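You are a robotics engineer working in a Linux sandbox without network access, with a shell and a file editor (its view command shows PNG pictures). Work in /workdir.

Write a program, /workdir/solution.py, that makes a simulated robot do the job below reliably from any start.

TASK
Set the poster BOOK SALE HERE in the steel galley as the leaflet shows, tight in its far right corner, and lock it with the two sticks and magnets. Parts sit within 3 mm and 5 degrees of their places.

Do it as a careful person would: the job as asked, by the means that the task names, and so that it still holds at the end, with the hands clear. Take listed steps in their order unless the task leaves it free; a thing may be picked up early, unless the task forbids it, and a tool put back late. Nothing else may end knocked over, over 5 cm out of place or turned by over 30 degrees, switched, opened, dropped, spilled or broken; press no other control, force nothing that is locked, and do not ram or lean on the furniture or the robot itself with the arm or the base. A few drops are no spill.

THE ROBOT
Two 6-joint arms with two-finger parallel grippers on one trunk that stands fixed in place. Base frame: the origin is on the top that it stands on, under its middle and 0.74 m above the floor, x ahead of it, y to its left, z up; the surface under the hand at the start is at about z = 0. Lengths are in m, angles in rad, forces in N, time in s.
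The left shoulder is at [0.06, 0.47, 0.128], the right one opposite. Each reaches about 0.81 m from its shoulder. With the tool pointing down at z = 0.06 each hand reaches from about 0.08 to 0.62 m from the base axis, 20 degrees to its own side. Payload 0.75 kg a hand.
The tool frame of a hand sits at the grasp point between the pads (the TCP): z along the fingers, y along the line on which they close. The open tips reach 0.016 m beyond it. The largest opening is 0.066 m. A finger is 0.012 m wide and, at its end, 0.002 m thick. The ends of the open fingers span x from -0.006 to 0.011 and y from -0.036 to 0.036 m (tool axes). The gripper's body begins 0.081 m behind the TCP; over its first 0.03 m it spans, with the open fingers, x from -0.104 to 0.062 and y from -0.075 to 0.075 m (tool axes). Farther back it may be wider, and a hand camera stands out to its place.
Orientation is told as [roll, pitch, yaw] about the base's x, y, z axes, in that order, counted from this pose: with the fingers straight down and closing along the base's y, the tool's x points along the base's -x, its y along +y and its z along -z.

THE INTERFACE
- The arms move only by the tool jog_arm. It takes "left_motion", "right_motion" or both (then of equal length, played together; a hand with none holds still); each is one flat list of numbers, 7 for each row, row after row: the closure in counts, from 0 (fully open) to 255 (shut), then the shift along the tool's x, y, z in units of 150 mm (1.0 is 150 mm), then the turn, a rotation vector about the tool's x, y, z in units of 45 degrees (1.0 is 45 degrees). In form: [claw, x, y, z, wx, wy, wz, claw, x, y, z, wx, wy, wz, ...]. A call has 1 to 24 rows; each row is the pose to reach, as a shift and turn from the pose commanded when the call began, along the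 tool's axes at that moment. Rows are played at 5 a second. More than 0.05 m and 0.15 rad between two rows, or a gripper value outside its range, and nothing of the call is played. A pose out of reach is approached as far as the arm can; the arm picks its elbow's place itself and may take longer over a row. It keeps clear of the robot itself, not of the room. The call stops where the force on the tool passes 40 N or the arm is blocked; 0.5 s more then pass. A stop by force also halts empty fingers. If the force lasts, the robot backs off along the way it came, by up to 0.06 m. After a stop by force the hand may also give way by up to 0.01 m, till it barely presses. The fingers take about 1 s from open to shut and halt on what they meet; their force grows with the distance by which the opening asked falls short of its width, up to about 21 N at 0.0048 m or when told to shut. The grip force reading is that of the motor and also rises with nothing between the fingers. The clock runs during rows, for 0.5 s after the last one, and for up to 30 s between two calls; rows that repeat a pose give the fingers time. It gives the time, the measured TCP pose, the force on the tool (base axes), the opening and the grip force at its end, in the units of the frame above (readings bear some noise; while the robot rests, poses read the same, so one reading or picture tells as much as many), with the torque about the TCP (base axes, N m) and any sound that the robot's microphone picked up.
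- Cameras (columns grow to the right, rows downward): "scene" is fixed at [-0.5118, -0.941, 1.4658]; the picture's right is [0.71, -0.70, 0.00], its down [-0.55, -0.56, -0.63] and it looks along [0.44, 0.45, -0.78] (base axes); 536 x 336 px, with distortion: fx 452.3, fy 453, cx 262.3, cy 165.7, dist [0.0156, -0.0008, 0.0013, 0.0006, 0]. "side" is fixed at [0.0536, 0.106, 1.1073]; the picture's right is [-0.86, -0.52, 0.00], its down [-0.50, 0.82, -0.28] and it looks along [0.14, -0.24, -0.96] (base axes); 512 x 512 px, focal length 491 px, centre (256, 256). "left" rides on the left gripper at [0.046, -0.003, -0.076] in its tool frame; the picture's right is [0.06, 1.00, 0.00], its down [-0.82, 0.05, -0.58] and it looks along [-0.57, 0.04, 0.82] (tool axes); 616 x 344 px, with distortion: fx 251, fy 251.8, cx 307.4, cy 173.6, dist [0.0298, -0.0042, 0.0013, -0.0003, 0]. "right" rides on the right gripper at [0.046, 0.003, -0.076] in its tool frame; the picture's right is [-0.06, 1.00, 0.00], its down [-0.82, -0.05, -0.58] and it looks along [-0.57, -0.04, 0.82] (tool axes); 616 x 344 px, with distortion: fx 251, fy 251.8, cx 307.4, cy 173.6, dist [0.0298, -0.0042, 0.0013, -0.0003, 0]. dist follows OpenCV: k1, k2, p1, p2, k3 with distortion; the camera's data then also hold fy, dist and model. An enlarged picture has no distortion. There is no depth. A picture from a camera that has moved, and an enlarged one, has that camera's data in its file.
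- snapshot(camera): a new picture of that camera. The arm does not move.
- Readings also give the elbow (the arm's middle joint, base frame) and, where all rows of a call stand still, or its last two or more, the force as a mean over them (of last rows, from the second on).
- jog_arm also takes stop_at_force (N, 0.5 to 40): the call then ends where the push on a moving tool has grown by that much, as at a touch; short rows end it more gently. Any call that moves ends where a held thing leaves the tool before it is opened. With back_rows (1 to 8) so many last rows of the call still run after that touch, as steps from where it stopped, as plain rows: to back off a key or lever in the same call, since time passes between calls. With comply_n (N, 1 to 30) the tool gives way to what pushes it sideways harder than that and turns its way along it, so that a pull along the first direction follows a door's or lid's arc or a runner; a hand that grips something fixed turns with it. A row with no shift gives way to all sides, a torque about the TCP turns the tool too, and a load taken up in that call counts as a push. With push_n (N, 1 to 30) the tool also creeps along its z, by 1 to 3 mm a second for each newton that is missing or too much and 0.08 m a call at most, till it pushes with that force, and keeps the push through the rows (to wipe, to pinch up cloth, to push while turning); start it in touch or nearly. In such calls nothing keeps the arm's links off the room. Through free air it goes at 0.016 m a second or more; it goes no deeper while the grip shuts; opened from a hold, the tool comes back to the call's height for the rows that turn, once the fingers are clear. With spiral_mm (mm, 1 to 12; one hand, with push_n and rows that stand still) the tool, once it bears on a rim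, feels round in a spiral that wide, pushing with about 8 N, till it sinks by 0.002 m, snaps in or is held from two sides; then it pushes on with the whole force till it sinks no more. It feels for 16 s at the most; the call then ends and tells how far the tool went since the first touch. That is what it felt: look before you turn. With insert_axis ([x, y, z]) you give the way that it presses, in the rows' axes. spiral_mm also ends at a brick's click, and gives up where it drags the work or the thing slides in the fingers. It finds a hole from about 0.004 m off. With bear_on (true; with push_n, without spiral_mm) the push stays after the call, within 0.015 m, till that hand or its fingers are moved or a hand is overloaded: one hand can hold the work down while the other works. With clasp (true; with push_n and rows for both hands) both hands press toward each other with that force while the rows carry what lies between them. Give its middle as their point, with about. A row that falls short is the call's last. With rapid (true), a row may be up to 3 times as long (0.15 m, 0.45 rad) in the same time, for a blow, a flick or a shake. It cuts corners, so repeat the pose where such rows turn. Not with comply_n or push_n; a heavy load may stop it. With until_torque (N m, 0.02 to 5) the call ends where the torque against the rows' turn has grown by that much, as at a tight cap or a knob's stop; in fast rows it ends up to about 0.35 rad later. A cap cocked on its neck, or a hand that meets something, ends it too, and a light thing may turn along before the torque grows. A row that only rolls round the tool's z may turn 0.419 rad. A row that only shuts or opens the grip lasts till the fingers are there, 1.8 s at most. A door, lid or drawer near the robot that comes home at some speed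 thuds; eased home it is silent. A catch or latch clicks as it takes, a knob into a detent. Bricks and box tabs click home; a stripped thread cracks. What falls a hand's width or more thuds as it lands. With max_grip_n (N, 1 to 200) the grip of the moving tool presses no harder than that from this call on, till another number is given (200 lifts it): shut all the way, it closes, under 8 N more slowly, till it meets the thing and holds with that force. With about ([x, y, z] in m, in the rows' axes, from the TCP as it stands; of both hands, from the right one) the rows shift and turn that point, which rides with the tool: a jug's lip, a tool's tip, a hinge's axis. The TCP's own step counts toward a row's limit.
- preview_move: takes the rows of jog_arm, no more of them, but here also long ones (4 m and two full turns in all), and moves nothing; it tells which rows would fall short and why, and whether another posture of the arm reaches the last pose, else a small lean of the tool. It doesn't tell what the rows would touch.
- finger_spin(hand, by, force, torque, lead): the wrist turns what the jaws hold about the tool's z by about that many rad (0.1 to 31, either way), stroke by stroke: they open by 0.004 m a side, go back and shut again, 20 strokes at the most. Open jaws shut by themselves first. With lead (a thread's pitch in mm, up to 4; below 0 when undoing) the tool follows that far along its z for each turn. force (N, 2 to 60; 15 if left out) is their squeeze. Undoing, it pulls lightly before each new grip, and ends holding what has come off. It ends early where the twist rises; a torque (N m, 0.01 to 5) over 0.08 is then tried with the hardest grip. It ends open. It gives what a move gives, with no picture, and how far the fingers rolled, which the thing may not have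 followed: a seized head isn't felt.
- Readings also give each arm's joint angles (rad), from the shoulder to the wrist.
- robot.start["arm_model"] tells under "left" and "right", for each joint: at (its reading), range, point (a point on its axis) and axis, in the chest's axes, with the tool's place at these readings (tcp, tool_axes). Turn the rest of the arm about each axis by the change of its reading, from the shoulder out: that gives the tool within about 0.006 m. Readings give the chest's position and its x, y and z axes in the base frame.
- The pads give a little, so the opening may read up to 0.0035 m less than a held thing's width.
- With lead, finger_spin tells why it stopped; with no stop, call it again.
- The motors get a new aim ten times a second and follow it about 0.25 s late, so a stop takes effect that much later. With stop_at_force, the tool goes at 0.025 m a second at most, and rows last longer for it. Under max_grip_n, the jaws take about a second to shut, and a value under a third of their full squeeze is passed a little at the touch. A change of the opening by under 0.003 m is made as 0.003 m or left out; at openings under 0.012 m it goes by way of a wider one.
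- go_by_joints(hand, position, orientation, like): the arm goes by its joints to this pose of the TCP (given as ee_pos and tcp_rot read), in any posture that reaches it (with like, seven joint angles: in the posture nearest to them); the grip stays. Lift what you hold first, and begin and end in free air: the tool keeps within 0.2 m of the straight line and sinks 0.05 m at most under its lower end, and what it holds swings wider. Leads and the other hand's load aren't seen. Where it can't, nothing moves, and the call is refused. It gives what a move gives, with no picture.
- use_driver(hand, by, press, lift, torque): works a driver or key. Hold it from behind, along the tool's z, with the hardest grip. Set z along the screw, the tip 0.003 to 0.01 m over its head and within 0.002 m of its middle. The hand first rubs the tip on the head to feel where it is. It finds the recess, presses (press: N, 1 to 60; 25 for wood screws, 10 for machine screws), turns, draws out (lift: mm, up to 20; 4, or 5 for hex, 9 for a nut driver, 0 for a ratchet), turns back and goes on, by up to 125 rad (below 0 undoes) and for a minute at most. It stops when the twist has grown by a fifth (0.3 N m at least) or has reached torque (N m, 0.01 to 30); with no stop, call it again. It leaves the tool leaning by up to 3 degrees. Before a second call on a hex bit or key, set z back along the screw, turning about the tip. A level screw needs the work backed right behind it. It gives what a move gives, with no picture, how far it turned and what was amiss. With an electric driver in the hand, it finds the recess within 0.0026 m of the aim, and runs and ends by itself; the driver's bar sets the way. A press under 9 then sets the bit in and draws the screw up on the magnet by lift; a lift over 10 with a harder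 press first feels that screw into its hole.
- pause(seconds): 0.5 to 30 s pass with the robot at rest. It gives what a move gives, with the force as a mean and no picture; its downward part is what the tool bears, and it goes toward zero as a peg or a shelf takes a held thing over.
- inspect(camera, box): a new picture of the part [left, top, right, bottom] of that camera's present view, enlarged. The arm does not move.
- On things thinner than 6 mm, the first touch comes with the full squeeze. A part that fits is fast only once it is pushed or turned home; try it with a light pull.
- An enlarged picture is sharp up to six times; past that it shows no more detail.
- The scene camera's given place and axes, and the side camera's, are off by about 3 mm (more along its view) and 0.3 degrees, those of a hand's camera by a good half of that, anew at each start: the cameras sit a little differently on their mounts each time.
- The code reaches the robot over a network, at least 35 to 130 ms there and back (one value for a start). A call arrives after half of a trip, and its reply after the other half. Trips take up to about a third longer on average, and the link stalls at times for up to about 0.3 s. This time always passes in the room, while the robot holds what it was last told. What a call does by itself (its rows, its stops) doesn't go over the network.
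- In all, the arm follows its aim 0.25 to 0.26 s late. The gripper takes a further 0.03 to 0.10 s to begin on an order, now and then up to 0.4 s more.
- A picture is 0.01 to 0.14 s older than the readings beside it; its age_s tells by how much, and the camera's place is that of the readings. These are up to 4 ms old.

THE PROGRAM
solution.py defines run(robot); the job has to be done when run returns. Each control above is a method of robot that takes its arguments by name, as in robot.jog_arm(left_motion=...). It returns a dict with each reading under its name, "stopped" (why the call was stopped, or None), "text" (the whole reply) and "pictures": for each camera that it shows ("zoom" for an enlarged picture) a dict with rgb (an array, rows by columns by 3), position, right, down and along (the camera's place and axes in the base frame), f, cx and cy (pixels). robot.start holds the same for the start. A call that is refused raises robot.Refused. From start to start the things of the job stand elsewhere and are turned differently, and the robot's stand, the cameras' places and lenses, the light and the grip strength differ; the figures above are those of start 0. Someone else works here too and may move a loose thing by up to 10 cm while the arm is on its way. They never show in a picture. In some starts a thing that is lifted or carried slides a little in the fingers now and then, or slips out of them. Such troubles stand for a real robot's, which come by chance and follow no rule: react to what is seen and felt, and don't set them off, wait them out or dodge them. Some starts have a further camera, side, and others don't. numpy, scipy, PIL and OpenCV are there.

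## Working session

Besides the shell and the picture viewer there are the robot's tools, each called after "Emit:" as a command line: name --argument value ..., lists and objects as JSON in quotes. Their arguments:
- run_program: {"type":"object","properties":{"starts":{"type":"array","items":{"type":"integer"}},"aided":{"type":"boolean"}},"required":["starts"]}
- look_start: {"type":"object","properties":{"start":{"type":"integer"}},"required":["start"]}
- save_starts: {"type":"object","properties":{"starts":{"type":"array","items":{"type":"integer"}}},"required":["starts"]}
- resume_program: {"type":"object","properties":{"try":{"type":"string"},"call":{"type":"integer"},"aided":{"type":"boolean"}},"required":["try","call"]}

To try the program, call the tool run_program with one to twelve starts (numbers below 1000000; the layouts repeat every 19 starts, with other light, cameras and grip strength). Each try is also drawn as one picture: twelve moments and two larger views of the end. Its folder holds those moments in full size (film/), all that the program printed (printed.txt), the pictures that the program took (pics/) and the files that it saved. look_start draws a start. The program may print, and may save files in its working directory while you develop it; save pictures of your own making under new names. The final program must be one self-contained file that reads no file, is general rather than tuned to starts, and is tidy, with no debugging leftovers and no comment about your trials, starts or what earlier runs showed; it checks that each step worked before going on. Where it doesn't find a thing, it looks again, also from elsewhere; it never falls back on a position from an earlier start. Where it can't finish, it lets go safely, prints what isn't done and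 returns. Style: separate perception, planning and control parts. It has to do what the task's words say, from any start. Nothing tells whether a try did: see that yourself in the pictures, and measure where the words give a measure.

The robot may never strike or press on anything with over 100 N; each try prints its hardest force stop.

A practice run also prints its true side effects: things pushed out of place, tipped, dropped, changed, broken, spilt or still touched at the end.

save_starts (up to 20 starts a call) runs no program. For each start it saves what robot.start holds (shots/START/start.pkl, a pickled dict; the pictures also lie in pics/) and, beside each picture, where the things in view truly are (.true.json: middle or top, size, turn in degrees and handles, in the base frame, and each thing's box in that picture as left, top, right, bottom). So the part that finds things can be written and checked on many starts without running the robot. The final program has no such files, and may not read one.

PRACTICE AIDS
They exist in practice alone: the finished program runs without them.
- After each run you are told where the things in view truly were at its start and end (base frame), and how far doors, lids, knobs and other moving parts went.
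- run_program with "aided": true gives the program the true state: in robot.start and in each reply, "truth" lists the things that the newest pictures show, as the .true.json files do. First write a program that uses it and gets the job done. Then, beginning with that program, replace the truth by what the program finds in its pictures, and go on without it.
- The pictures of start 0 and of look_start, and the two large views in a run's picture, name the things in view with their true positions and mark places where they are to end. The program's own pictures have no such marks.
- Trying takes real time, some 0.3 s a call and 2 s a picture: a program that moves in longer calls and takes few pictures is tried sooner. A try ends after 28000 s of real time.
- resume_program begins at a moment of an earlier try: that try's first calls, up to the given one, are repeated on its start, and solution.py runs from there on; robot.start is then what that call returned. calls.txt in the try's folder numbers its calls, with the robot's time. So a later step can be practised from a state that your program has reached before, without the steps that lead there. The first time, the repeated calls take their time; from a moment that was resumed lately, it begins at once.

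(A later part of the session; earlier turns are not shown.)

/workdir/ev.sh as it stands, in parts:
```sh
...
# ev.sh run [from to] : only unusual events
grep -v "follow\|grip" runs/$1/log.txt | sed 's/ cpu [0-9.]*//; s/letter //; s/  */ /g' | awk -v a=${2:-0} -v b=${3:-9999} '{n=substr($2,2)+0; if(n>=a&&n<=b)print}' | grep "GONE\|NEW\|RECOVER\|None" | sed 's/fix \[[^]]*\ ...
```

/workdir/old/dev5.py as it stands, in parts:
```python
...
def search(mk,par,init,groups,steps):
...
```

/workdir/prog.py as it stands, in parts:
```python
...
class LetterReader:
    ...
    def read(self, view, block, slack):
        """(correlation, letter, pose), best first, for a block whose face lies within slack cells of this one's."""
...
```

```bash
cd /workdir && cat > mk.py <<'E'
import glob,re,collections,sys,numpy as np
np.set_printoptions(precision=1,suppress=True,linewidth=200)
R=collections.defaultdict(list)
for d in sorted(glob.glob('runs/%s*'%sys.argv[1])):
    log=open(d+'/log.txt').read().split('\n'); first={'foot':True,'side':True}
    for line in open(d+'/mag.txt'):
        m=re.match(r'\[(\d+) p(\d+)\] DOWN (\w) (\w+) miss \[([^\]]*)\]',line)
        if not m: continue
        n,p=int(m[1]),int(m[2]); miss=np.array(m[5].split(),float)
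        idx=next((i for i,l in enumerate(log) if re.match(r'\[\d+ p%d .*look'%(p+1),l)),None)
        if idx is None: continue
        tgt=[l for l in log[:idx] if ' F gap' in l][-1]; x=float(re.search(r'to \[ *(\S+)',tgt)[1]); which='foot' if x<320 else 'side'
        mags=re.findall(r'magn (\S+) (\S+) (\S+) s',log[idx].split('|')[1])
        if not mags: continue
        e=np.array(mags[-1] if which=='side' or len(mags)==1 else mags[0],float)
        loose,side=(-e[0],e[1]) if which=='foot' else (e[1],e[0])
        R[m[3],which,'first' if first[which] else 'nudge'].append([loose,side,e[2],*miss]); first[which]=False
for k in sorted(R):
    a=np.array(R[k]); print(k,len(a),'mean',a.mean(0),'sd',a.std(0),'loose>1.2: %d side>2: %d'%((a[:,0]>1.2).sum(),(abs(a[:,1])>2).sum()))
for k in sorted(R):
    if k[0]=='b': print(k,np.array(R[k])[:,0],np.array(R[k])[:,1])
E
python mk.py 018; grep -h -B3 "force on the tool" runs/018_start{74,68,44}/log.txt | cut -c1-170 | head -40
```

```text
('a', 'foot', 'first') 5 mean [ 0.1  0.4 -0.2 -1.5  0.6  1.2] sd [0.1 2.6 0.5 0.5 0.9 1.7] loose>1.2: 0 side>2: 2
('a', 'foot', 'nudge') 41 mean [ 0.5 -0.  -0.1 -2.2 -0.1 -0.1] sd [0.6 2.  0.3 1.4 1.4 2.3] loose>1.2: 5 side>2: 8
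('a', 'side', 'first') 8 mean [ 0.3  0.4 -0.5  0.6  3.1  1.6] sd [0.2 0.6 0.5 0.4 0.9 0.6] loose>1.2: 0 side>2: 0
('a', 'side', 'nudge') 28 mean [ 0.5  0.4 -0.2  0.1  2.1  0.8] sd [0.6 2.3 0.5 1.2 0.9 2.1] loose>1.2: 2 side>2: 13
('b', 'foot', 'first') 7 mean [ 0.6  1.  -0.2 -2.2  1.1  2.9] sd [0.6 2.4 0.3 0.9 1.2 1. ] loose>1.2: 1 side>2: 5
('b', 'foot', 'nudge') 44 mean [ 1.1  0.5 -0.  -2.2  1.   2.4] sd [0.9 2.3 0.4 1.3 1.4 1.4] loose>1.2: 20 side>2: 19
('b', 'side', 'first') 4 mean [0.6 2.  0.1 0.9 1.6 2.4] sd [0.9 1.6 0.3 1.3 0.8 1.1] loose>1.2: 1 side>2: 2
('b', 'side', 'nudge') 31 mean [ 0.8  1.4 -0.2  1.5  2.5  3. ] sd [0.9 2.1 0.6 1.4 0.8 0.7] loose>1.2: 6 side>2: 14
('b', 'foot', 'first') [0.  0.2 1.5 0.3 1.1 0.2 1.2] [-1.2 -3.7  3.5  2.4  0.9  2.3  3.1]
('b', 'foot', 'nudge') [ 1.3  1.3 -0.1  2.3  2.3  2.2  0.1  1.9  1.2  0.2  0.1  0.2  1.6  1.6  2.1  0.8  2.6  0.3 -0.   2.3  0.3  0.1  0.1  0.   0.2  0.2  2.6  0.4  0.5  2.4  0.3  0.3  2.2  1.4  1.6  0.3  0.5  1.9  1.5
  2.4  0.1  0.1  0.1  2.7] [ 1.   2.3  1.3  2.5  4.1  1.3  2.4  4.7 -3.4 -0.2 -2.2 -1.9 -2.5  5.1  2.   1.  -0.7  0.9 -2.4 -5.1 -2.3 -0.5  1.5  1.1  1.2  1.   1.6  1.3 -0.4  4.4 -0.3 -3.8  2.6 -2.1 -2.9  2.1  0.8  0.2  0.1
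  0.9  0.2  0.7  2.3  0.4]
('b', 'side', 'first') [2.2 0.1 0.  0.1] [3.4 0.8 0.2 3.8]
('b', 'side', 'nudge') [ 0.6  1.7  0.5  0.   0.8  0.8  2.6  3.1  0.5  0.3 -0.1  0.8  0.2  0.7  0.6  0.4  0.3  0.2  0.2  2.7  2.7 -0.   0.6  0.1  1.4  1.2  0.5  0.3  1.   0.7 -0.3] [ 1.7  1.9  4.   1.7 -0.4  0.4 -1.2  4.2 -0.3 -1.2  0.6  1.9  2.5  4.7  4.6  3.7 -0.3  3.3  3.8 -0.5  0.4 -1.9 -3.2  2.1  1.3  0.7 -2.6  3.1  3.5  2.4  1.5]
[673 p150 t1212]    follow l [ -0.6  -0.4 -23. ] to [376.3  16.1  32.1] miss [0.6 0.  1.6] rot 0.2  gap 15.2
[674 p150 t1213]    follow l [-0.6 -0.1 -1.6] to [376.3  16.1  32.1] miss [ 0.2  1.5 -0.6] rot 0.2  gap 15.2
[675 p150 t1214]    follow l [-0.2 -1.5  0.6] to [376.3  16.1  32.1] miss [1.  0.1 0.1] rot 0.2  gap 15.2
[676 p150 t1215] RECOVER 'stopped in row 1 (left hand): the force on the tool passed its limit at 40 N (the readings are from after the stop); the commanded pose is now t
--
[958 p223 t1809]    follow l [ 101.8 -438.9 -103.2] to [365.9  34.9  85. ] miss [-0.6 -0.   1. ] rot 0.2  gap 66.0
[959 p224 t1809]   look l fix [-0.1  1.2  0.4] 0.3 cpu 0.4  | side 0.2 0.3 0.2 s0.90; magn 0.1 2.1 -0.1 s0.77; magn 1.0 -0.8 0.2 s0.76;
[959 p224 t1809] plan None None
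[959 p224 t1809] RECOVER 'stopped in row 1 (left hand): the force on the tool passed its limit at 40 N (the readings are from after the stop); the commanded pose is now t
--
[724 p158 t1302]    follow l [ -2.2   1.8 -24.1] to [362.7  70.8  56.1] miss [ 1.5  0.6 -0.1] rot 0.2  gap 16.6
[725 p158 t1304]    follow l [ -1.5  -0.6 -23.9] to [362.7  70.8  32.1] miss [ 0.5 -0.5  0.1] rot 0.2  gap 16.6
[726 p158 t1305]    grip 0 -> 7.0
[727 p158 t1306] RECOVER 'stopped in row 6 (left hand): the force on the tool passed its limit at 40 N (the readings are from after the stop); the commanded pose is now t
--
[892 p191 t1643]    follow r [-108.7   25.2   -1.3] to [238.8 -22.2  85. ] miss [0.4 2.3 6.2] rot 0.8  gap 65.9
[893 p192 t1643]   look r fix [-2.9  1.6 -0.6] 0.4 cpu 0.3  | side 0.0 0.1 -0.2 s0.98; magn -0.4 0.9 -0.0 s0.75; magn -1.4 0.6 -0.1 s0.79;
[893 p192 t1643] plan None None
[893 p192 t1643] RECOVER 'stopped in row 6 (left hand): the force on the tool passed its limit at 40 N (the readings are from after the stop); the commanded pose is now t
--
[725 p168 t1385]   look l fix [0.7 0.9 0.9] 0.4 cpu 0.3  | side -2.0 1.3 0.1 s0.87; magn -0.2 -1.1 0.0 s0.75; magn 0.1 1.9 -0.2 s0.74;
[726 p168 t1387]    follow l [ -0.2   2.  -25.6] to [368.7  20.2  56. ] miss [-0.2 -0.2 -0.7] rot 0.1  gap 15.7
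[727 p168 t1389]    follow l [  0.2   0.3 -23.3] to [368.7  20.2  32. ] miss [ 0.2 -1.2 -0.4] rot 0.2  gap 15.7
[728 p168 t1390] RECOVER 'stopped in row 1 (left hand): the force on the tool passed its limit at 40 N (the readings are from after the stop); the commanded pose is now t
```

```bash
cd /workdir && cat >> mk.py <<'E'
for k in sorted(R):
    a=np.array(R[k]); m=a[:,4] if k[1]=='foot' else a[:,3]; t=-a[:,3] if k[1]=='foot' else a[:,4]
    print(k,'side vs miss r=%.2f resid sd %.1f mean %.1f'%(np.corrcoef(a[:,1],m)[0,1],(a[:,1]-m).std(),(a[:,1]-m).mean()),'| loose vs miss r=%.2f'%np.corrcoef(a[:,0],t)[0,1],'loose vs z r=%.2f'%np.corrcoef(a[:,0],a[:,5])[0,1],'|side resid| vs z r=%.2f'%np.corrcoef(abs(a[:,1]-m),a[:,5])[0,1])
E
python mk.py 018 | tail -8; n=$(grep -n "DOWN b" runs/018_start38/mag.txt | head -3); echo "$n" | cut -c1-100; awk '/foot magnet FETCH/{f=1} f' runs/018_start60/log.txt | sed 's/ cpu [0-9.]*//; s/  */ /g' | cut -c1-200 | sed -n 30,100p; cut -c1-60 runs/018_start60/mag.txt | sed -n 1,40p | grep DOWN
```

```text
('a', 'foot', 'first') side vs miss r=0.40 resid sd 2.4 mean -0.2 | loose vs miss r=0.26 loose vs z r=-0.51 |side resid| vs z r=0.61
('a', 'foot', 'nudge') side vs miss r=0.34 resid sd 2.0 mean 0.0 | loose vs miss r=0.13 loose vs z r=0.26 |side resid| vs z r=0.12
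('a', 'side', 'first') side vs miss r=-0.07 resid sd 0.8 mean -0.2 | loose vs miss r=-0.53 loose vs z r=-0.12 |side resid| vs z r=0.17
('a', 'side', 'nudge') side vs miss r=0.40 resid sd 2.1 mean 0.4 | loose vs miss r=-0.31 loose vs z r=0.28 |side resid| vs z r=0.73
('b', 'foot', 'first') side vs miss r=0.29 resid sd 2.4 mean -0.1 | loose vs miss r=0.53 loose vs z r=0.34 |side resid| vs z r=0.71
('b', 'foot', 'nudge') side vs miss r=0.55 resid sd 1.9 mean -0.6 | loose vs miss r=0.09 loose vs z r=0.25 |side resid| vs z r=0.22
('b', 'side', 'first') side vs miss r=0.64 resid sd 1.2 mean 1.1 | loose vs miss r=0.99 loose vs z r=0.74 |side resid| vs z r=0.24
('b', 'side', 'nudge') side vs miss r=0.31 resid sd 2.1 mean -0.1 | loose vs miss r=-0.09 loose vs z r=0.09 |side resid| vs z r=0.48
9:[601 p143] DOWN b left miss [2.6 2.9 3.7]
58:[716 p164] DOWN b right miss [-1.7  3.6  4.6] k(-1, 0, 0)
67:[733 p167] DOWN b right miss [-4.1  2.8  2.4]
[588 p136 t1064] follow r [0.9 1. 0.6] to [253.9 -72.8 38.9] miss [1.2 1.9 1.2] rot 0.4 gap 7.3
[589 p136 t1065] follow r [ 7.9 -1.8 -2.7] to [262.9 -72.8 37.4] miss [-0.6 0. 0. ] rot 0.1 gap 7.3
[590 p136 t1068] follow r [ 0.6 -0. -4.5] to [262.9 -72.8 32.9] miss [-0.4 2. 3.4] rot 0.6 F gap 7.3
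[591 p136 t1070] grip 15 -> 15.1
[592 p136 t1071] follow r [ 0. 0. 48.] to [263. -71.2 84.4] miss [0.1 0. 1.2] rot 0.1 gap 15.1
[593 p136 t1073] grip 66 -> 66.0
[594 p137 t1073] look r fix [-0.8 0.1 -1.4] 0.3 | foot 0.0 0.1 -0.3 s0.65; side 0.2 0.4 0.2 s0.93; magn -2.6 -0.7 -0.5 s0.64;
[594 p137 t1073] plan the foot magnet FETCH right cost 1.2 magnet(258 -72 27 y89 t0 s0.64 b0.0) w 8 gap 17 lean -0
[595 p137 t1075] follow r [ -2.1 -2. -28.9] to [258.5 -72.4 56. ] miss [ 1.1 0.9 -0.3] rot 0.1 gap 17.4
[596 p137 t1077] follow r [ -1.1 -0.9 -23.7] to [258.4 -72.4 32. ] miss [0.2 0.2 0.8] rot 0.2 gap 17.4
[597 p137 t1078] grip 0 -> 7.3
[598 p137 t1082] follow r [ 0. 0. 16.] to [259.8 -72.5 49. ] miss [-0.5 -0.8 -0.6] rot 0.2 gap 7.3
[599 p137 t1084] follow r [-0.8 1. 31.7] to [258.5 -72.4 80. ] miss [-0.6 -0.3 1.9] rot 0.1 gap 7.3
[600 p137 t1085] follow r [-4. 0.8 -1.9] to [253.9 -71.8 79.9] miss [ 0.5 0.7 -1.7] rot 0.1 gap 7.3
[601 p138 t1085] look r fix [-0.6 0.3 -1.6] 0.3 load [ 0.8 -0.1 -1.8] [ 0.9 1. -0.8] s0.70 | E -0.4 0.4 -0.0 s0.95; foot 0.3 0.1 -0.4 s0.67; side 0.2 0.4 0.2 s0.93;
[602 p138 t1087] follow r [ 1.3 -0.8 -18.1] to [253.9 -71.8 59.9] miss [-0.3 -0.7 0.5] rot 0.1 gap 7.3
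[603 p138 t1089] follow r [ 0.3 0.7 -20.5] to [253.9 -71.8 39.9] miss [ 0.5 0.2 -0.2] rot 0.1 gap 7.3
[604 p138 t1091] follow r [ 8.6 -0.2 -5.8] to [262.9 -71.8 33.9] miss [-0.2 -1.2 -1. ] rot 0.2 F gap 7.3
[605 p138 t1092] grip 15 -> 15.1
[606 p138 t1094] follow r [ 0. 0. 48.] to [262.5 -72.6 81.7] miss [0.2 0.4 0.3] rot 0.1 gap 15.1
[607 p138 t1096] grip 66 -> 65.5
[608 p139 t1096] look r fix [-0.7 0.6 -1.9] 0.3 | foot -0.0 0.2 -0.2 s0.78; side 0.2 0.4 0.2 s0.93; magn -0.2 -1.1 -0.1 s0.78;
[608 p139 t1096] plan letter 1 (B) of BOOK LOOK right cost 0.7
[608 p139 t1096] plan letter 1 (B) of BOOK LOOK right cost 0.7
[610 p139 t1103] follow r [152. -75.5 -0.4] to [ 412.9 -135.8 85. ] miss [-0.2 0.3 -3.4] rot 0.2 gap 65.5
[611 p140 t1103] look r fix [-1.8 2.9 -1.6] 0.2 | foot 0.3 -0.7 -0.1 s1.00; side 0.2 0.4 0.2 s0.93; magn -0.3 -1.1 -0.1 s0.68;
[611 p140 t1103] plan letter 3 (O) of BOOK LOOK right cost 0.9
[613 p140 t1110] follow r [-6.3 94.2 5.9] to [406.3 -54.6 85. ] miss [0.5 0.7 1.1] rot 0.3 gap 65.5
[614 p141 t1110] look r fix [-0.9 0.3 -1. ] 0.3 | foot 0.3 -0.7 0.1 s1.00; side 0.4 -0.1 0.0 s0.98; magn -0.5 -1.1 -0.1 s0.92;
[614 p141 t1110] plan the foot magnet LOOK right cost 1.1
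[615 p141 t1115] follow r [-172.5 -21.3 -2.9] to [240.9 -71.8 85. ] miss [-0.3 -0.1 0. ] rot 0.1 gap 65.5
[616 p142 t1115] look r fix [-0.2 0.8 -0.7] 0.5 | foot 0.4 -0.4 0.1 s0.66; side 0.4 -0.1 0.0 s0.98; magn 0.2 -2.4 0.2 s0.72;
[616 p142 t1115] plan the foot magnet LOOK right cost 1.3
[618 p142 t1122] follow r [59.3 1.7 0.5] to [280.9 -71.8 85. ] miss [0.4 0. 1.1] rot 0.2 gap 65.5
[619 p143 t1122] look r fix [-2.4 -0.1 -0.8] 0.4 | foot 0.3 -0.3 0.1 s0.87; side 0.3 0.4 -0.4 s0.65; magn 0.0 -2.4 0.1 s0.81;
[619 p143 t1122] plan the foot magnet LOOK right cost 2.0
[620 p143 t1127] follow r [-28.7 -28.7 -0.7] to [260.9 -91.8 85. ] miss [-0.4 0.5 -1.1] rot 0.1 gap 65.5
[621 p144 t1127] look r fix [-2. 1.7 -0.8] 0.2 | foot 0.3 -0.4 0.1 s0.80; side 0.3 0.4 -0.4 s0.65; magn 0.0 -2.3 0.1 s0.80;
[621 p144 t1127] plan the foot magnet FETCH right cost 2.9 magnet(261 -74 27 y90 t0 s0.80 b0.0) w 8 gap 16 lean -0
[623 p144 t1134] follow r [ 1. 30.6 -1.2] to [261.1 -74.1 80.1] miss [ 0.1 -0. 0.5] rot 0.3 gap 65.5
[624 p145 t1134] look r fix [-0.5 -0.4 -1.2] 0.4 | foot 0.3 -0.4 0.0 s0.75; side 0.2 0.3 -0.4 s0.95; magn 0.1 -2.2 0.0 s0.76;
[624 p145 t1134] plan the foot magnet FETCH right cost 2.2 magnet(261 -74 27 y90 t0 s0.76 b0.0) w 8 gap 16 lean -0
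[625 p145 t1136] follow r [ 2.4 0.6 -23. ] to [261. -73.9 56.2] miss [ 0.1 -0.5 1.3] rot 0.1 gap 16.1
[626 p145 t1138] follow r [ -0.1 0.4 -25.3] to [261. -73.9 32.2] miss [1. 1.6 0.3] rot 0.1 gap 16.1
[627 p145 t1140] follow r [-1. -1.6 -0.3] to [261. -73.9 32.2] miss [0.5 0.9 0.2] rot 0.1 gap 16.1
[628 p145 t1140] grip 0 -> 7.3
[629 p145 t1144] follow r [ 0. 0. 16.] to [262.7 -73.7 48.5] miss [-0.3 -0.1 -1. ] rot 0.1 gap 7.3
[630 p145 t1146] follow r [-1.4 -0.1 32.7] to [261.1 -73.9 80.2] miss [-1.5 -0.7 0.1] rot 0.1 gap 7.3
[631 p145 t1147] follow r [-5.7 3. -0.9] to [253.9 -71.5 79.3] miss [-0.3 -0.4 -1.5] rot 0.1 gap 7.3
[632 p146 t1147] look r fix [-0.5 -0.5 -1. ] 0.3 load [ 0.6 -0.1 -1.3] [ 0.5 1.1 -0.3] s0.68 | E -0.1 -0.1 0.1 s0.94; foot 0.4 -0.4 -0.0 s0.56; side 0.2 0.3 -0.4 s0.95;
[633 p146 t1149] follow r [ 2.2 -0. -18.3] to [253.9 -71.5 59.3] miss [-0. -0.3 0.2] rot 0.1 gap 7.3
[634 p146 t1151] follow r [ 0. 0.3 -20.2] to [253.9 -71.5 39.3] miss [-0.1 -0.3 0.5] rot 0.1 gap 7.3
[635 p146 t1153] follow r [ 9.2 0.3 -6.5] to [262.9 -71.5 33.3] miss [-1.7 -0.4 -2.5] rot 0.5 F gap 7.3
[636 p146 t1154] grip 15 -> 15.1
[637 p146 t1156] follow r [ 0. 0. 48.] to [261.8 -71.8 79.1] miss [0.3 0.8 0.4] rot 0.2 gap 15.1
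[638 p146 t1158] grip 66 -> 66.0
[639 p147 t1158] look r fix [ 0.4 -1. -0.9] 0.9 | foot -0.1 0.0 0.1 s0.49; side -1.5 1.7 -1.5 s0.63; magn -2.8 2.3 -1.2 s0.62;
[639 p147 t1158] plan letter 1 (H) of HERE LOOK right cost 0.7
[641 p147 t1165] follow r [ 52.4 -77.6 2.8] to [ 312.9 -135.8 85. ] miss [ 0. -0.1 -0.1] rot 0.1 gap 66.0
[642 p148 t1165] look r fix [-1.1 2.9 -0.9] 0.2 | foot -1.7 2.3 0.3 s0.62; side -1.5 1.7 -1.5 s0.63; magn -3.4 2.7 -1.3 s0.61;
[642 p148 t1165] plan letter 1 (H) of HERE LOOK right cost 0.8
[644 p148 t1172] follow r [ 0.6 58.8 0.6] to [312.9 -95.8 85. ] miss [0.7 0.8 1.7] rot 0.5 gap 66.0
[645 p149 t1172] look r fix [-0. 0.9 -0.3] 0.5 | foot -2.1 2.1 0.3 s0.62; side -7.1 7.6 -4.3 s0.83; magn -3.5 3.2 -0.7 s0.77;
[645 p149 t1172] plan the strip after SALE LOOK right cost 1.5
[646 p149 t1177] follow r [-2.8 15.6 -1.2] to [317.9 -70.8 85. ] miss [-0.8 -0.1 0.3] rot 0.1 gap 66.0
[647 p150 t1177] look r fix [ 0.7 2.4 -0.2] 0.7 | foot -2.3 2.1 0.5 s0.72; side -7.1 7.6 -4.4 s0.92; magn -3.9 3.3 -0.9 s0.71;
[647 p150 t1177] plan the strip after SALE LOOK right cost 1.8
[649 p150 t1185] follow r [ 55.1 -17.7 0.4] to [353.2 -90.2 85. ] miss [0.8 0.3 0.5] rot 0.2 gap 66.0
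[650 p151 t1185] look r fix [-1.3 1. -1.1] 0.5 | foot -2.3 2.1 0.5 s0.72; side -7.1 7.6 -4.5 s0.99; magn -3.9 3.3 -0.9 s0.71;
[650 p151 t1185] plan the strip after SALE LOOK left cost 2.8
[651 p151 t1190] follow r [ -98.9 -380. 105.1] to [ 259.9 -469.9 187.9] miss [ 0.2 1. -0.2] rot 0.1 gap 66.0
[573 p134] DOWN b right miss [-0.5  1.8  2.8] e(1, 1, 0) r(1
[590 p136] DOWN b right miss [-0.4  2.   3.4] b(1, 0, 0) spa
[604 p138] DOWN a right miss [-0.2 -1.2 -1. ] b(1, 0, 0) o(1
[635 p146] DOWN a right miss [-1.7 -0.4 -2.5] b(-1, 0, 0) o(
[688 p160] DOWN a right miss [-1.2 -0.6 -0.5] spac(1, 0, 0) 
```

```bash
cd /workdir && grep -c "magn(" runs/018_start*/mag.txt; grep -h "magn(" runs/018_start*/mag.txt | sed -E 's/ (b|o|k|s|a|l|e|h|r|spac)\([^)]*\)//g' | head -40
```

```text
runs/018_start38/mag.txt:0
runs/018_start41/mag.txt:0
runs/018_start44/mag.txt:0
runs/018_start50/mag.txt:0
runs/018_start57/mag.txt:0
runs/018_start60/mag.txt:0
runs/018_start65/mag.txt:0
runs/018_start68/mag.txt:0
runs/018_start72/mag.txt:0
runs/018_start73/mag.txt:0
runs/018_start74/mag.txt:0
runs/018_start75/mag.txt:0
```

```bash
cd /workdir; ls; wc -l src/*.py; cat build.py; cat dbg/mag.py
```

```text
act.py
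ba.py
base.py
build.py
c1.py
c2.py
dbg
dev1.py
dv.py
e1.py
e2.py
e3.py
e4.py
ed.py
ev.sh
fc.py
fm.py
kin.py
lg.sh
mg.py
mg2.py
mj.py
mk.py
old
pics
prog.py
runs
see.py
shots
solution.py
src
st.py
start0
t1.py
t10.py
t11.py
t12.py
t13.py
t14.py
t15.py
t16.py
t17.py
t2.py
t20.py
t21.py
t3.py
t4.py
t5.py
t6.py
t7.py
t8.py
t9.py
tmp
tools.py
   183 src/1_geometry.py
    44 src/2_glyphs.py
   181 src/3_shapes.py
   538 src/4_vision.py
   351 src/5_scene.py
   497 src/6_planning.py
   189 src/7_control.py
   402 src/8_job.py
  2385 total
import glob,sys,os
src=''.join(open(f).read() for f in sorted(glob.glob('/workdir/src/[0-9]*.py')))
open('/workdir/prog.py','w').write(src)
if len(sys.argv)>1:
    if sys.argv[1]=='final': open('/workdir/solution.py','w').write(src)
    else: open('/workdir/solution.py','w').write(src+'\n\n'+''.join(open('/workdir/dbg/'+a+'.py').read() for a in sys.argv[1:]))
# aided experiment: which motion shifts the parts; forced nudges with variants
import random as _rnd
MAG=open('mag.txt','w')
STATE=SimpleNamespace(prev=None,forced=0,up='A',down='a',rng=_rnd.Random(_os.getcwd()),job=None)
def probe(tag):
    t=REC.r.snapshot(camera='scene')['truth']; t=t['things'] if isinstance(t,dict) else t
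    now=[(x['name'],np.array(x['centre'])*1e3) for x in t]; out=[]
    if STATE.prev:
        for n,c in now:
            same=[c0 for n0,c0 in STATE.prev if n0==n and norm(c0-c)<12]
            if same and STATE.job.scene.in_galley(c/1e3):
                d=(c-min(same,key=lambda c0:norm(c0-c))).round().astype(int)
                if d.any(): out.append('%s%s'%(n.split()[1][:4],tuple(d.tolist())))
    STATE.prev=now+[(n0,c0) for n0,c0 in (STATE.prev or []) if not any(n==n0 and norm(c0-c)<12 for n,c in now)]
    print('[%d p%d]'%(REC.n,REC.npic),tag,*out,file=MAG,flush=True)
_pick=Job.pick
def pick(s,plan):
    STATE.job=s
    if not (plan.part.kind=='magnet' and s.scene.in_galley(plan.part.centre)): return _pick(s,plan)
    arm=plan.arm; probe('before')
    arm.descend(plan.part.T@plan.grasp.T,plan.hover,plan.gap); s.take_hold(plan); probe('gripped')
    s.scene.parts.remove(plan.part)
    v=STATE.rng.choice('ABC'); T=arm.pose
    if v=='B': arm.follow([shifted(T,16*MM*EZ)],pace=1.5*MM)
    if v=='C':
        M=plan.part.T; sg=STATE.rng.choice((1,-1)); edge=M@frame(p=np.array([20*sg,0,-14])*MM)
        arm.follow([edge@frame(expm(sg*a*DEG*EY))@inv(edge)@T for a in range(2,16,2)])
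    arm.follow([plan.hover]); probe('LIFT '+v+' '+arm.hand)
Job.pick=pick
_deliver=Job.deliver
def deliver(s):
    if s.load.kind!='magnet' or not s.carrying.tight: return _deliver(s)
    plan,load,arm=s.carrying,s.load,s.carrying.arm
    for attempt in range(4):
        landing=s.planner.landing_of(arm,load,plan)
        if attempt and norm(offset(landing.hover,arm.pose)*[1,1,.5,.1,.1,.1])<15*MM: break
        s.go(arm,landing.hover); s.check_load(); grasped=load.T; s.look(arm)
        if plan.is_nudge and norm(offset(load.T,grasped)*[1,1,1,.05,.05,.05])<5*MM: load.T=grasped
    plan.setbacks+=1
    probe('hover'); arm.descend(landing.low,landing.hover); s.check_load(); probe('low')
    v=STATE.rng.choice('ab'); way=[shifted(landing.home,h*MM*EZ) for h in (2.5,-2)]
    if v=='a': arm.follow(way,force=landing.slide-EZ,pace=6*MM)
    else:
        arm.follow(way[:1],pace=6*MM); probe('slid')
        arm.follow(way[1:],force=landing.slide-EZ,pace=0.6*MM)
    probe('DOWN '+v+' '+arm.hand+' miss %s'%(arm.miss(way[1])*1e3))
    s.let_go(landing.rest,landing.gap); probe('opened'); s.withdraw(arm); probe('withdrawn')
Job.deliver=deliver
_np2=Job.next_plan
def next_plan2(s):
    if STATE.forced<7 and s.rounds==0 and s.reached==len(s.slots)-1 and STATE.prev and s.slots[-1] in s.filled() and s.slots[-2] in s.filled():
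        slot=s.slots[-2+STATE.forced%2]; return slot,s.planner.transfer([s.filled()[slot]],slot)
    return _np2(s)
Job.next_plan=next_plan2
_act=Job.act
def act(s,slot,plan):
    if s.reached==len(s.slots)-1 and s.slots[-1] in s.filled() and STATE.forced<7:
        STATE.forced+=1; _act(s,slot,plan); s.tries[slot,'act']=s.tries[slot,'all']=0
    else: _act(s,slot,plan)
Job.act=act
```

```bash
cd /workdir; cat src/7_*.py
```

```text
# ======================================================================================
# Control
# ======================================================================================

class Interrupted(Exception):
    """A move was stopped, or cannot be made."""


def closure(gap):
    return int(round(255 * np.clip(1 - gap / FULL_GAP, 0, 1)))


class JointLag:
    """How far each soft joint rests from its command: it sags, and friction holds it back. Learns as the arm moves."""

    STIFFNESS = np.array([140, 115, 190, 40, 70, 19])  # N m per rad

    def __init__(self):
        # Per joint, in mrad: sag per m of gravity's lever, friction, friction per m of that lever, a constant.
        self.weights = np.array([[0, 3.2, 0, 0], [34.8, 7, 19.5, 0], [16.3, 0, 22, 0], [120, 2.8, 0, 0],
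                                 [60, 4.5, 0, 0], [0, 4, 0, 0]]) * 1e-3
        doubt = np.array([[0, 1, 0, 0.5], [4, 2, 4, 2], [3, 2, 4, 2], [60, 1, 30, 1], [60, 1, 30, 1], [0, 1, 0, 1]])
        self.covs = np.array([np.diag((row * 1e-3) ** 2) for row in doubt])

    @staticmethod
    def _terms(model, q, directions):
        T, axes, points = model.chain(q)
        levers = np.array([(np.cross(mass - points, -EZ) * axes).sum(1) for mass in (points[2], points[4], T[:3, 3])])
        levers[0, 2:] = 0
        lever = np.array([0.3, 1, 0.3]) @ levers
        return np.c_[lever, -directions, -directions * np.abs(lever), np.ones(6)]

    def command(self, model, q, directions, force):
        """The pose to command for the joints to come to q in these directions, pushing with that force."""
        lag = (self._terms(model, q, directions) * self.weights).sum(1)
        torques = model.jacobian(q, apply(model.pose(q), FINGERTIP))[:3].T @ force
        return model.pose(q - lag + torques / self.STIFFNESS)

    def learn(self, model, q, directions, miss):
        terms = self._terms(model, q, directions)
        for j in np.flatnonzero((np.abs(directions) == 1) & (np.abs(miss) < 0.02)):
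            cov = self.covs[j] + np.diag([0, 1e-8, 1e-8, 2e-8])
            gain = cov @ terms[j] / (terms[j] @ cov @ terms[j] + 0.002 ** 2)
            self.weights[j] += gain * miss[j]
            self.covs[j] = cov - np.outer(gain, terms[j] @ cov)


class Arm:
    """Moves one arm to true poses and takes pictures with its camera."""

    ROW_SHIFT, ROW_TURN, ROWS_PER_CALL = 0.048, 0.145, 24

    def __init__(self, robot, hand):
        self.robot, self.hand = robot, hand
        self.model, self.lag = ArmModel(hand, robot.start), JointLag()
        self._read(robot.start)
        camera = camera_pose(robot.start["pictures"][hand])
        self.model.read_mount = self.model.mount = inv(self.model.pose(self.q)) @ camera
        self.command, self.directions, self.claw = None, np.zeros(6), 0

    @property
    def pose(self):
        return self.model.true_pose(self.q)

    def _read(self, reply):
        R = Rotation.from_euler("xyz", reply[f"{self.hand}_tcp_rot"]).as_matrix() @ TOOL_DOWN
        q = self.model.solve(frame(R, reply[f"{self.hand}_ee_pos"]))
        self.q = np.array(reply[f"{self.hand}_joint angles"])[ArmModel.JOINTS] if q is None else q
        self.gap = reply[f"{self.hand}_finger_gap"]

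    def shoot(self):
        picture = self.robot.snapshot(camera=self.hand)["pictures"][self.hand]
        q = self.model.solve(camera_pose(picture) @ inv(self.model.read_mount))
        self.q = self.q if q is None else q
        return Shot(picture, self.model, self.q, self.gap)

    def _motion(self, commands, claws):
        steps = [inv(self.command) @ T for T in commands]
        rows = [[claw, *step[:3, 3] / 0.15, *logm(step[:3, :3]) / (45 * DEG)] for claw, step in zip(claws, steps)]
        return {f"{self.hand}_motion": np.ravel(rows).round(6).tolist()}

    def _play(self, commands):
        """Plays commanded poses as rows, with more rows between them where they lie too far apart."""
        poses = [self.command]
        for T in commands:
            last, d = poses[-1], offset(T, poses[-1])
            count = int(max(norm(d[:3]) / self.ROW_SHIFT, norm(d[3:]) / self.ROW_TURN)) + 1
            poses += [moved(last, d * (i + 1) / count) for i in range(count)]
        for batch in np.array_split(poses[1:], -(-(len(poses) - 1) // self.ROWS_PER_CALL)):
            try:
                reply = self.robot.jog_arm(**self._motion(batch, [self.claw] * len(batch)))
            except self.robot.Refused as refusal:
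                raise Interrupted(str(refusal)) from refusal
            self._read(reply)
            self.command = frame(orthonormal(batch[-1][:3, :3]), batch[-1][:3, 3])
            if reply["stopped"] or "out of reach" in reply["text"]:
                self.command = None
                raise Interrupted(reply["stopped"] or "a move fell short")

    def can_descend(self, T, hover, gap):
        """Whether the robot would let the hand come down from hover to T, with a little room to spare."""
        spare = 3 * MM * unit((self.model.shoulder - T[:3, 3]) * [1, 1, 0])
        angles = [self.model.readings_for(shifted(pose, spare)) for pose in (hover, T)]
        if any(q is None for q in angles):
            return False
        way = [*np.linspace(self.q, angles[0], 7)[1:], angles[1]]
        commands = [self.lag.command(self.model, q, np.zeros(6), np.zeros(3)) for q in way]
        try:
            reply = self.robot.preview_move(**self._motion(commands, [0] * 6 + [closure(gap)]))
        except self.robot.Refused:
            return True
        return not {"6", "7"} & set(re.findall(r"\d+", reply["text"].split("(")[0]))

    def take_command(self):
        """Makes the commanded pose known: rises into free air, then goes there by the joints."""
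        self.directions = np.zeros(6)
        here = self.model.pose(self.q)
        rise = max(0.075 - self.pose[2, 3], 0)
        if rise > 5 * MM:
            self.command = here
            try:
                self._play([shifted(here, (rise + 10 * MM) * EZ)])
            except Interrupted:
                pass
        target = self.lag.command(self.model, self.q, self.directions, np.zeros(3))
        angles = Rotation.from_matrix(target[:3, :3] @ TOOL_DOWN).as_euler("xyz")
        self.command = None
        try:
            reply = self.robot.go_by_joints(hand=self.hand, position=target[:3, 3].tolist(),
                                            orientation=angles.tolist(), like=np.insert(self.q, 2, 0).tolist())
        except self.robot.Refused as refusal:
            raise Interrupted(str(refusal)) from refusal
        self._read(reply)
        self.command = target

    def grip(self, gap):
        self.claw = closure(gap)
        self._play([self.command])

    def follow(self, poses, gap=None, force=None, pace=0.042):
        """Moves along straight lines through the poses, pace a row; with a force, it ends in touch and presses."""
        if gap is not None:
            self.claw = closure(gap)
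        model, none = self.model, np.zeros(3)
        way = [self.pose]
        for T in poses:
            last, d = way[-1], offset(T, way[-1])
            count = int(np.ceil(max(norm(d[:3]) / pace, norm(d[3:]) / 0.14) - 0.02))
            way += [moved(last, d * (i + 1) / count) for i in range(count)]
        if len(way) > 1 and norm(offset(way[-1], way[-2]) * [1, 1, 1, 0.3, 0.3, 0.3]) > 12 * MM:
            way.insert(-1, moved(way[-2], 0.75 * offset(way[-1], way[-2])))
        angles = [self.q] + [model.readings_for(T) for T in way[1:]]
        if any(q is None for q in angles):
            raise Interrupted("out of reach")
        commands, directions = [self.command], np.zeros(6)
        for before, q in zip(angles, angles[1:]):
            directions = np.clip((q - before) / 0.002, -1, 1)
            preload = self.lag.command(model, before, directions, none)
            if norm(offset(preload, commands[-1])[:3]) > 5 * MM:
                commands.append(preload)
            commands.append(self.lag.command(model, q, directions, none))
        commands.append(self.lag.command(model, angles[-1], directions, none if force is None else force))
        if force is not None:
            commands.append(commands[-1])
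        commands.append(self.lag.command(model, angles[-1], np.zeros(6), none))
        self._play(commands[1:])
        if force is None and norm(self.miss(way[-1])) < 6 * MM:
            self.lag.learn(model, self.q, directions, self.q - angles[-1])

    def miss(self, T):
        """How far the fingertips are from where they would be at T."""
        return apply(self.pose, FINGERTIP) - apply(T, FINGERTIP)

    def reach(self, T, tolerance, gap=None):
        """Goes straight to a pose and corrects till the fingertips are within the tolerance, or nearly."""
        for attempt in range(4):
            self.follow([T], gap)
            miss = norm(self.miss(T))
            if (miss < tolerance and norm(offset(T, self.pose)[3:]) < DEG) or (attempt and miss > 6 * MM):
                break
        if miss > tolerance + 3 * MM:
            raise Interrupted("something is in the hand's way")

    def descend(self, T, hover, gap=None):
        """Comes down from above, lining up first where the fingers are still clear of everything."""
        self.reach(moved(T, 0.5 * offset(hover, T)), 2.5 * MM, gap)
        self.reach(T, 1.5 * MM)
```

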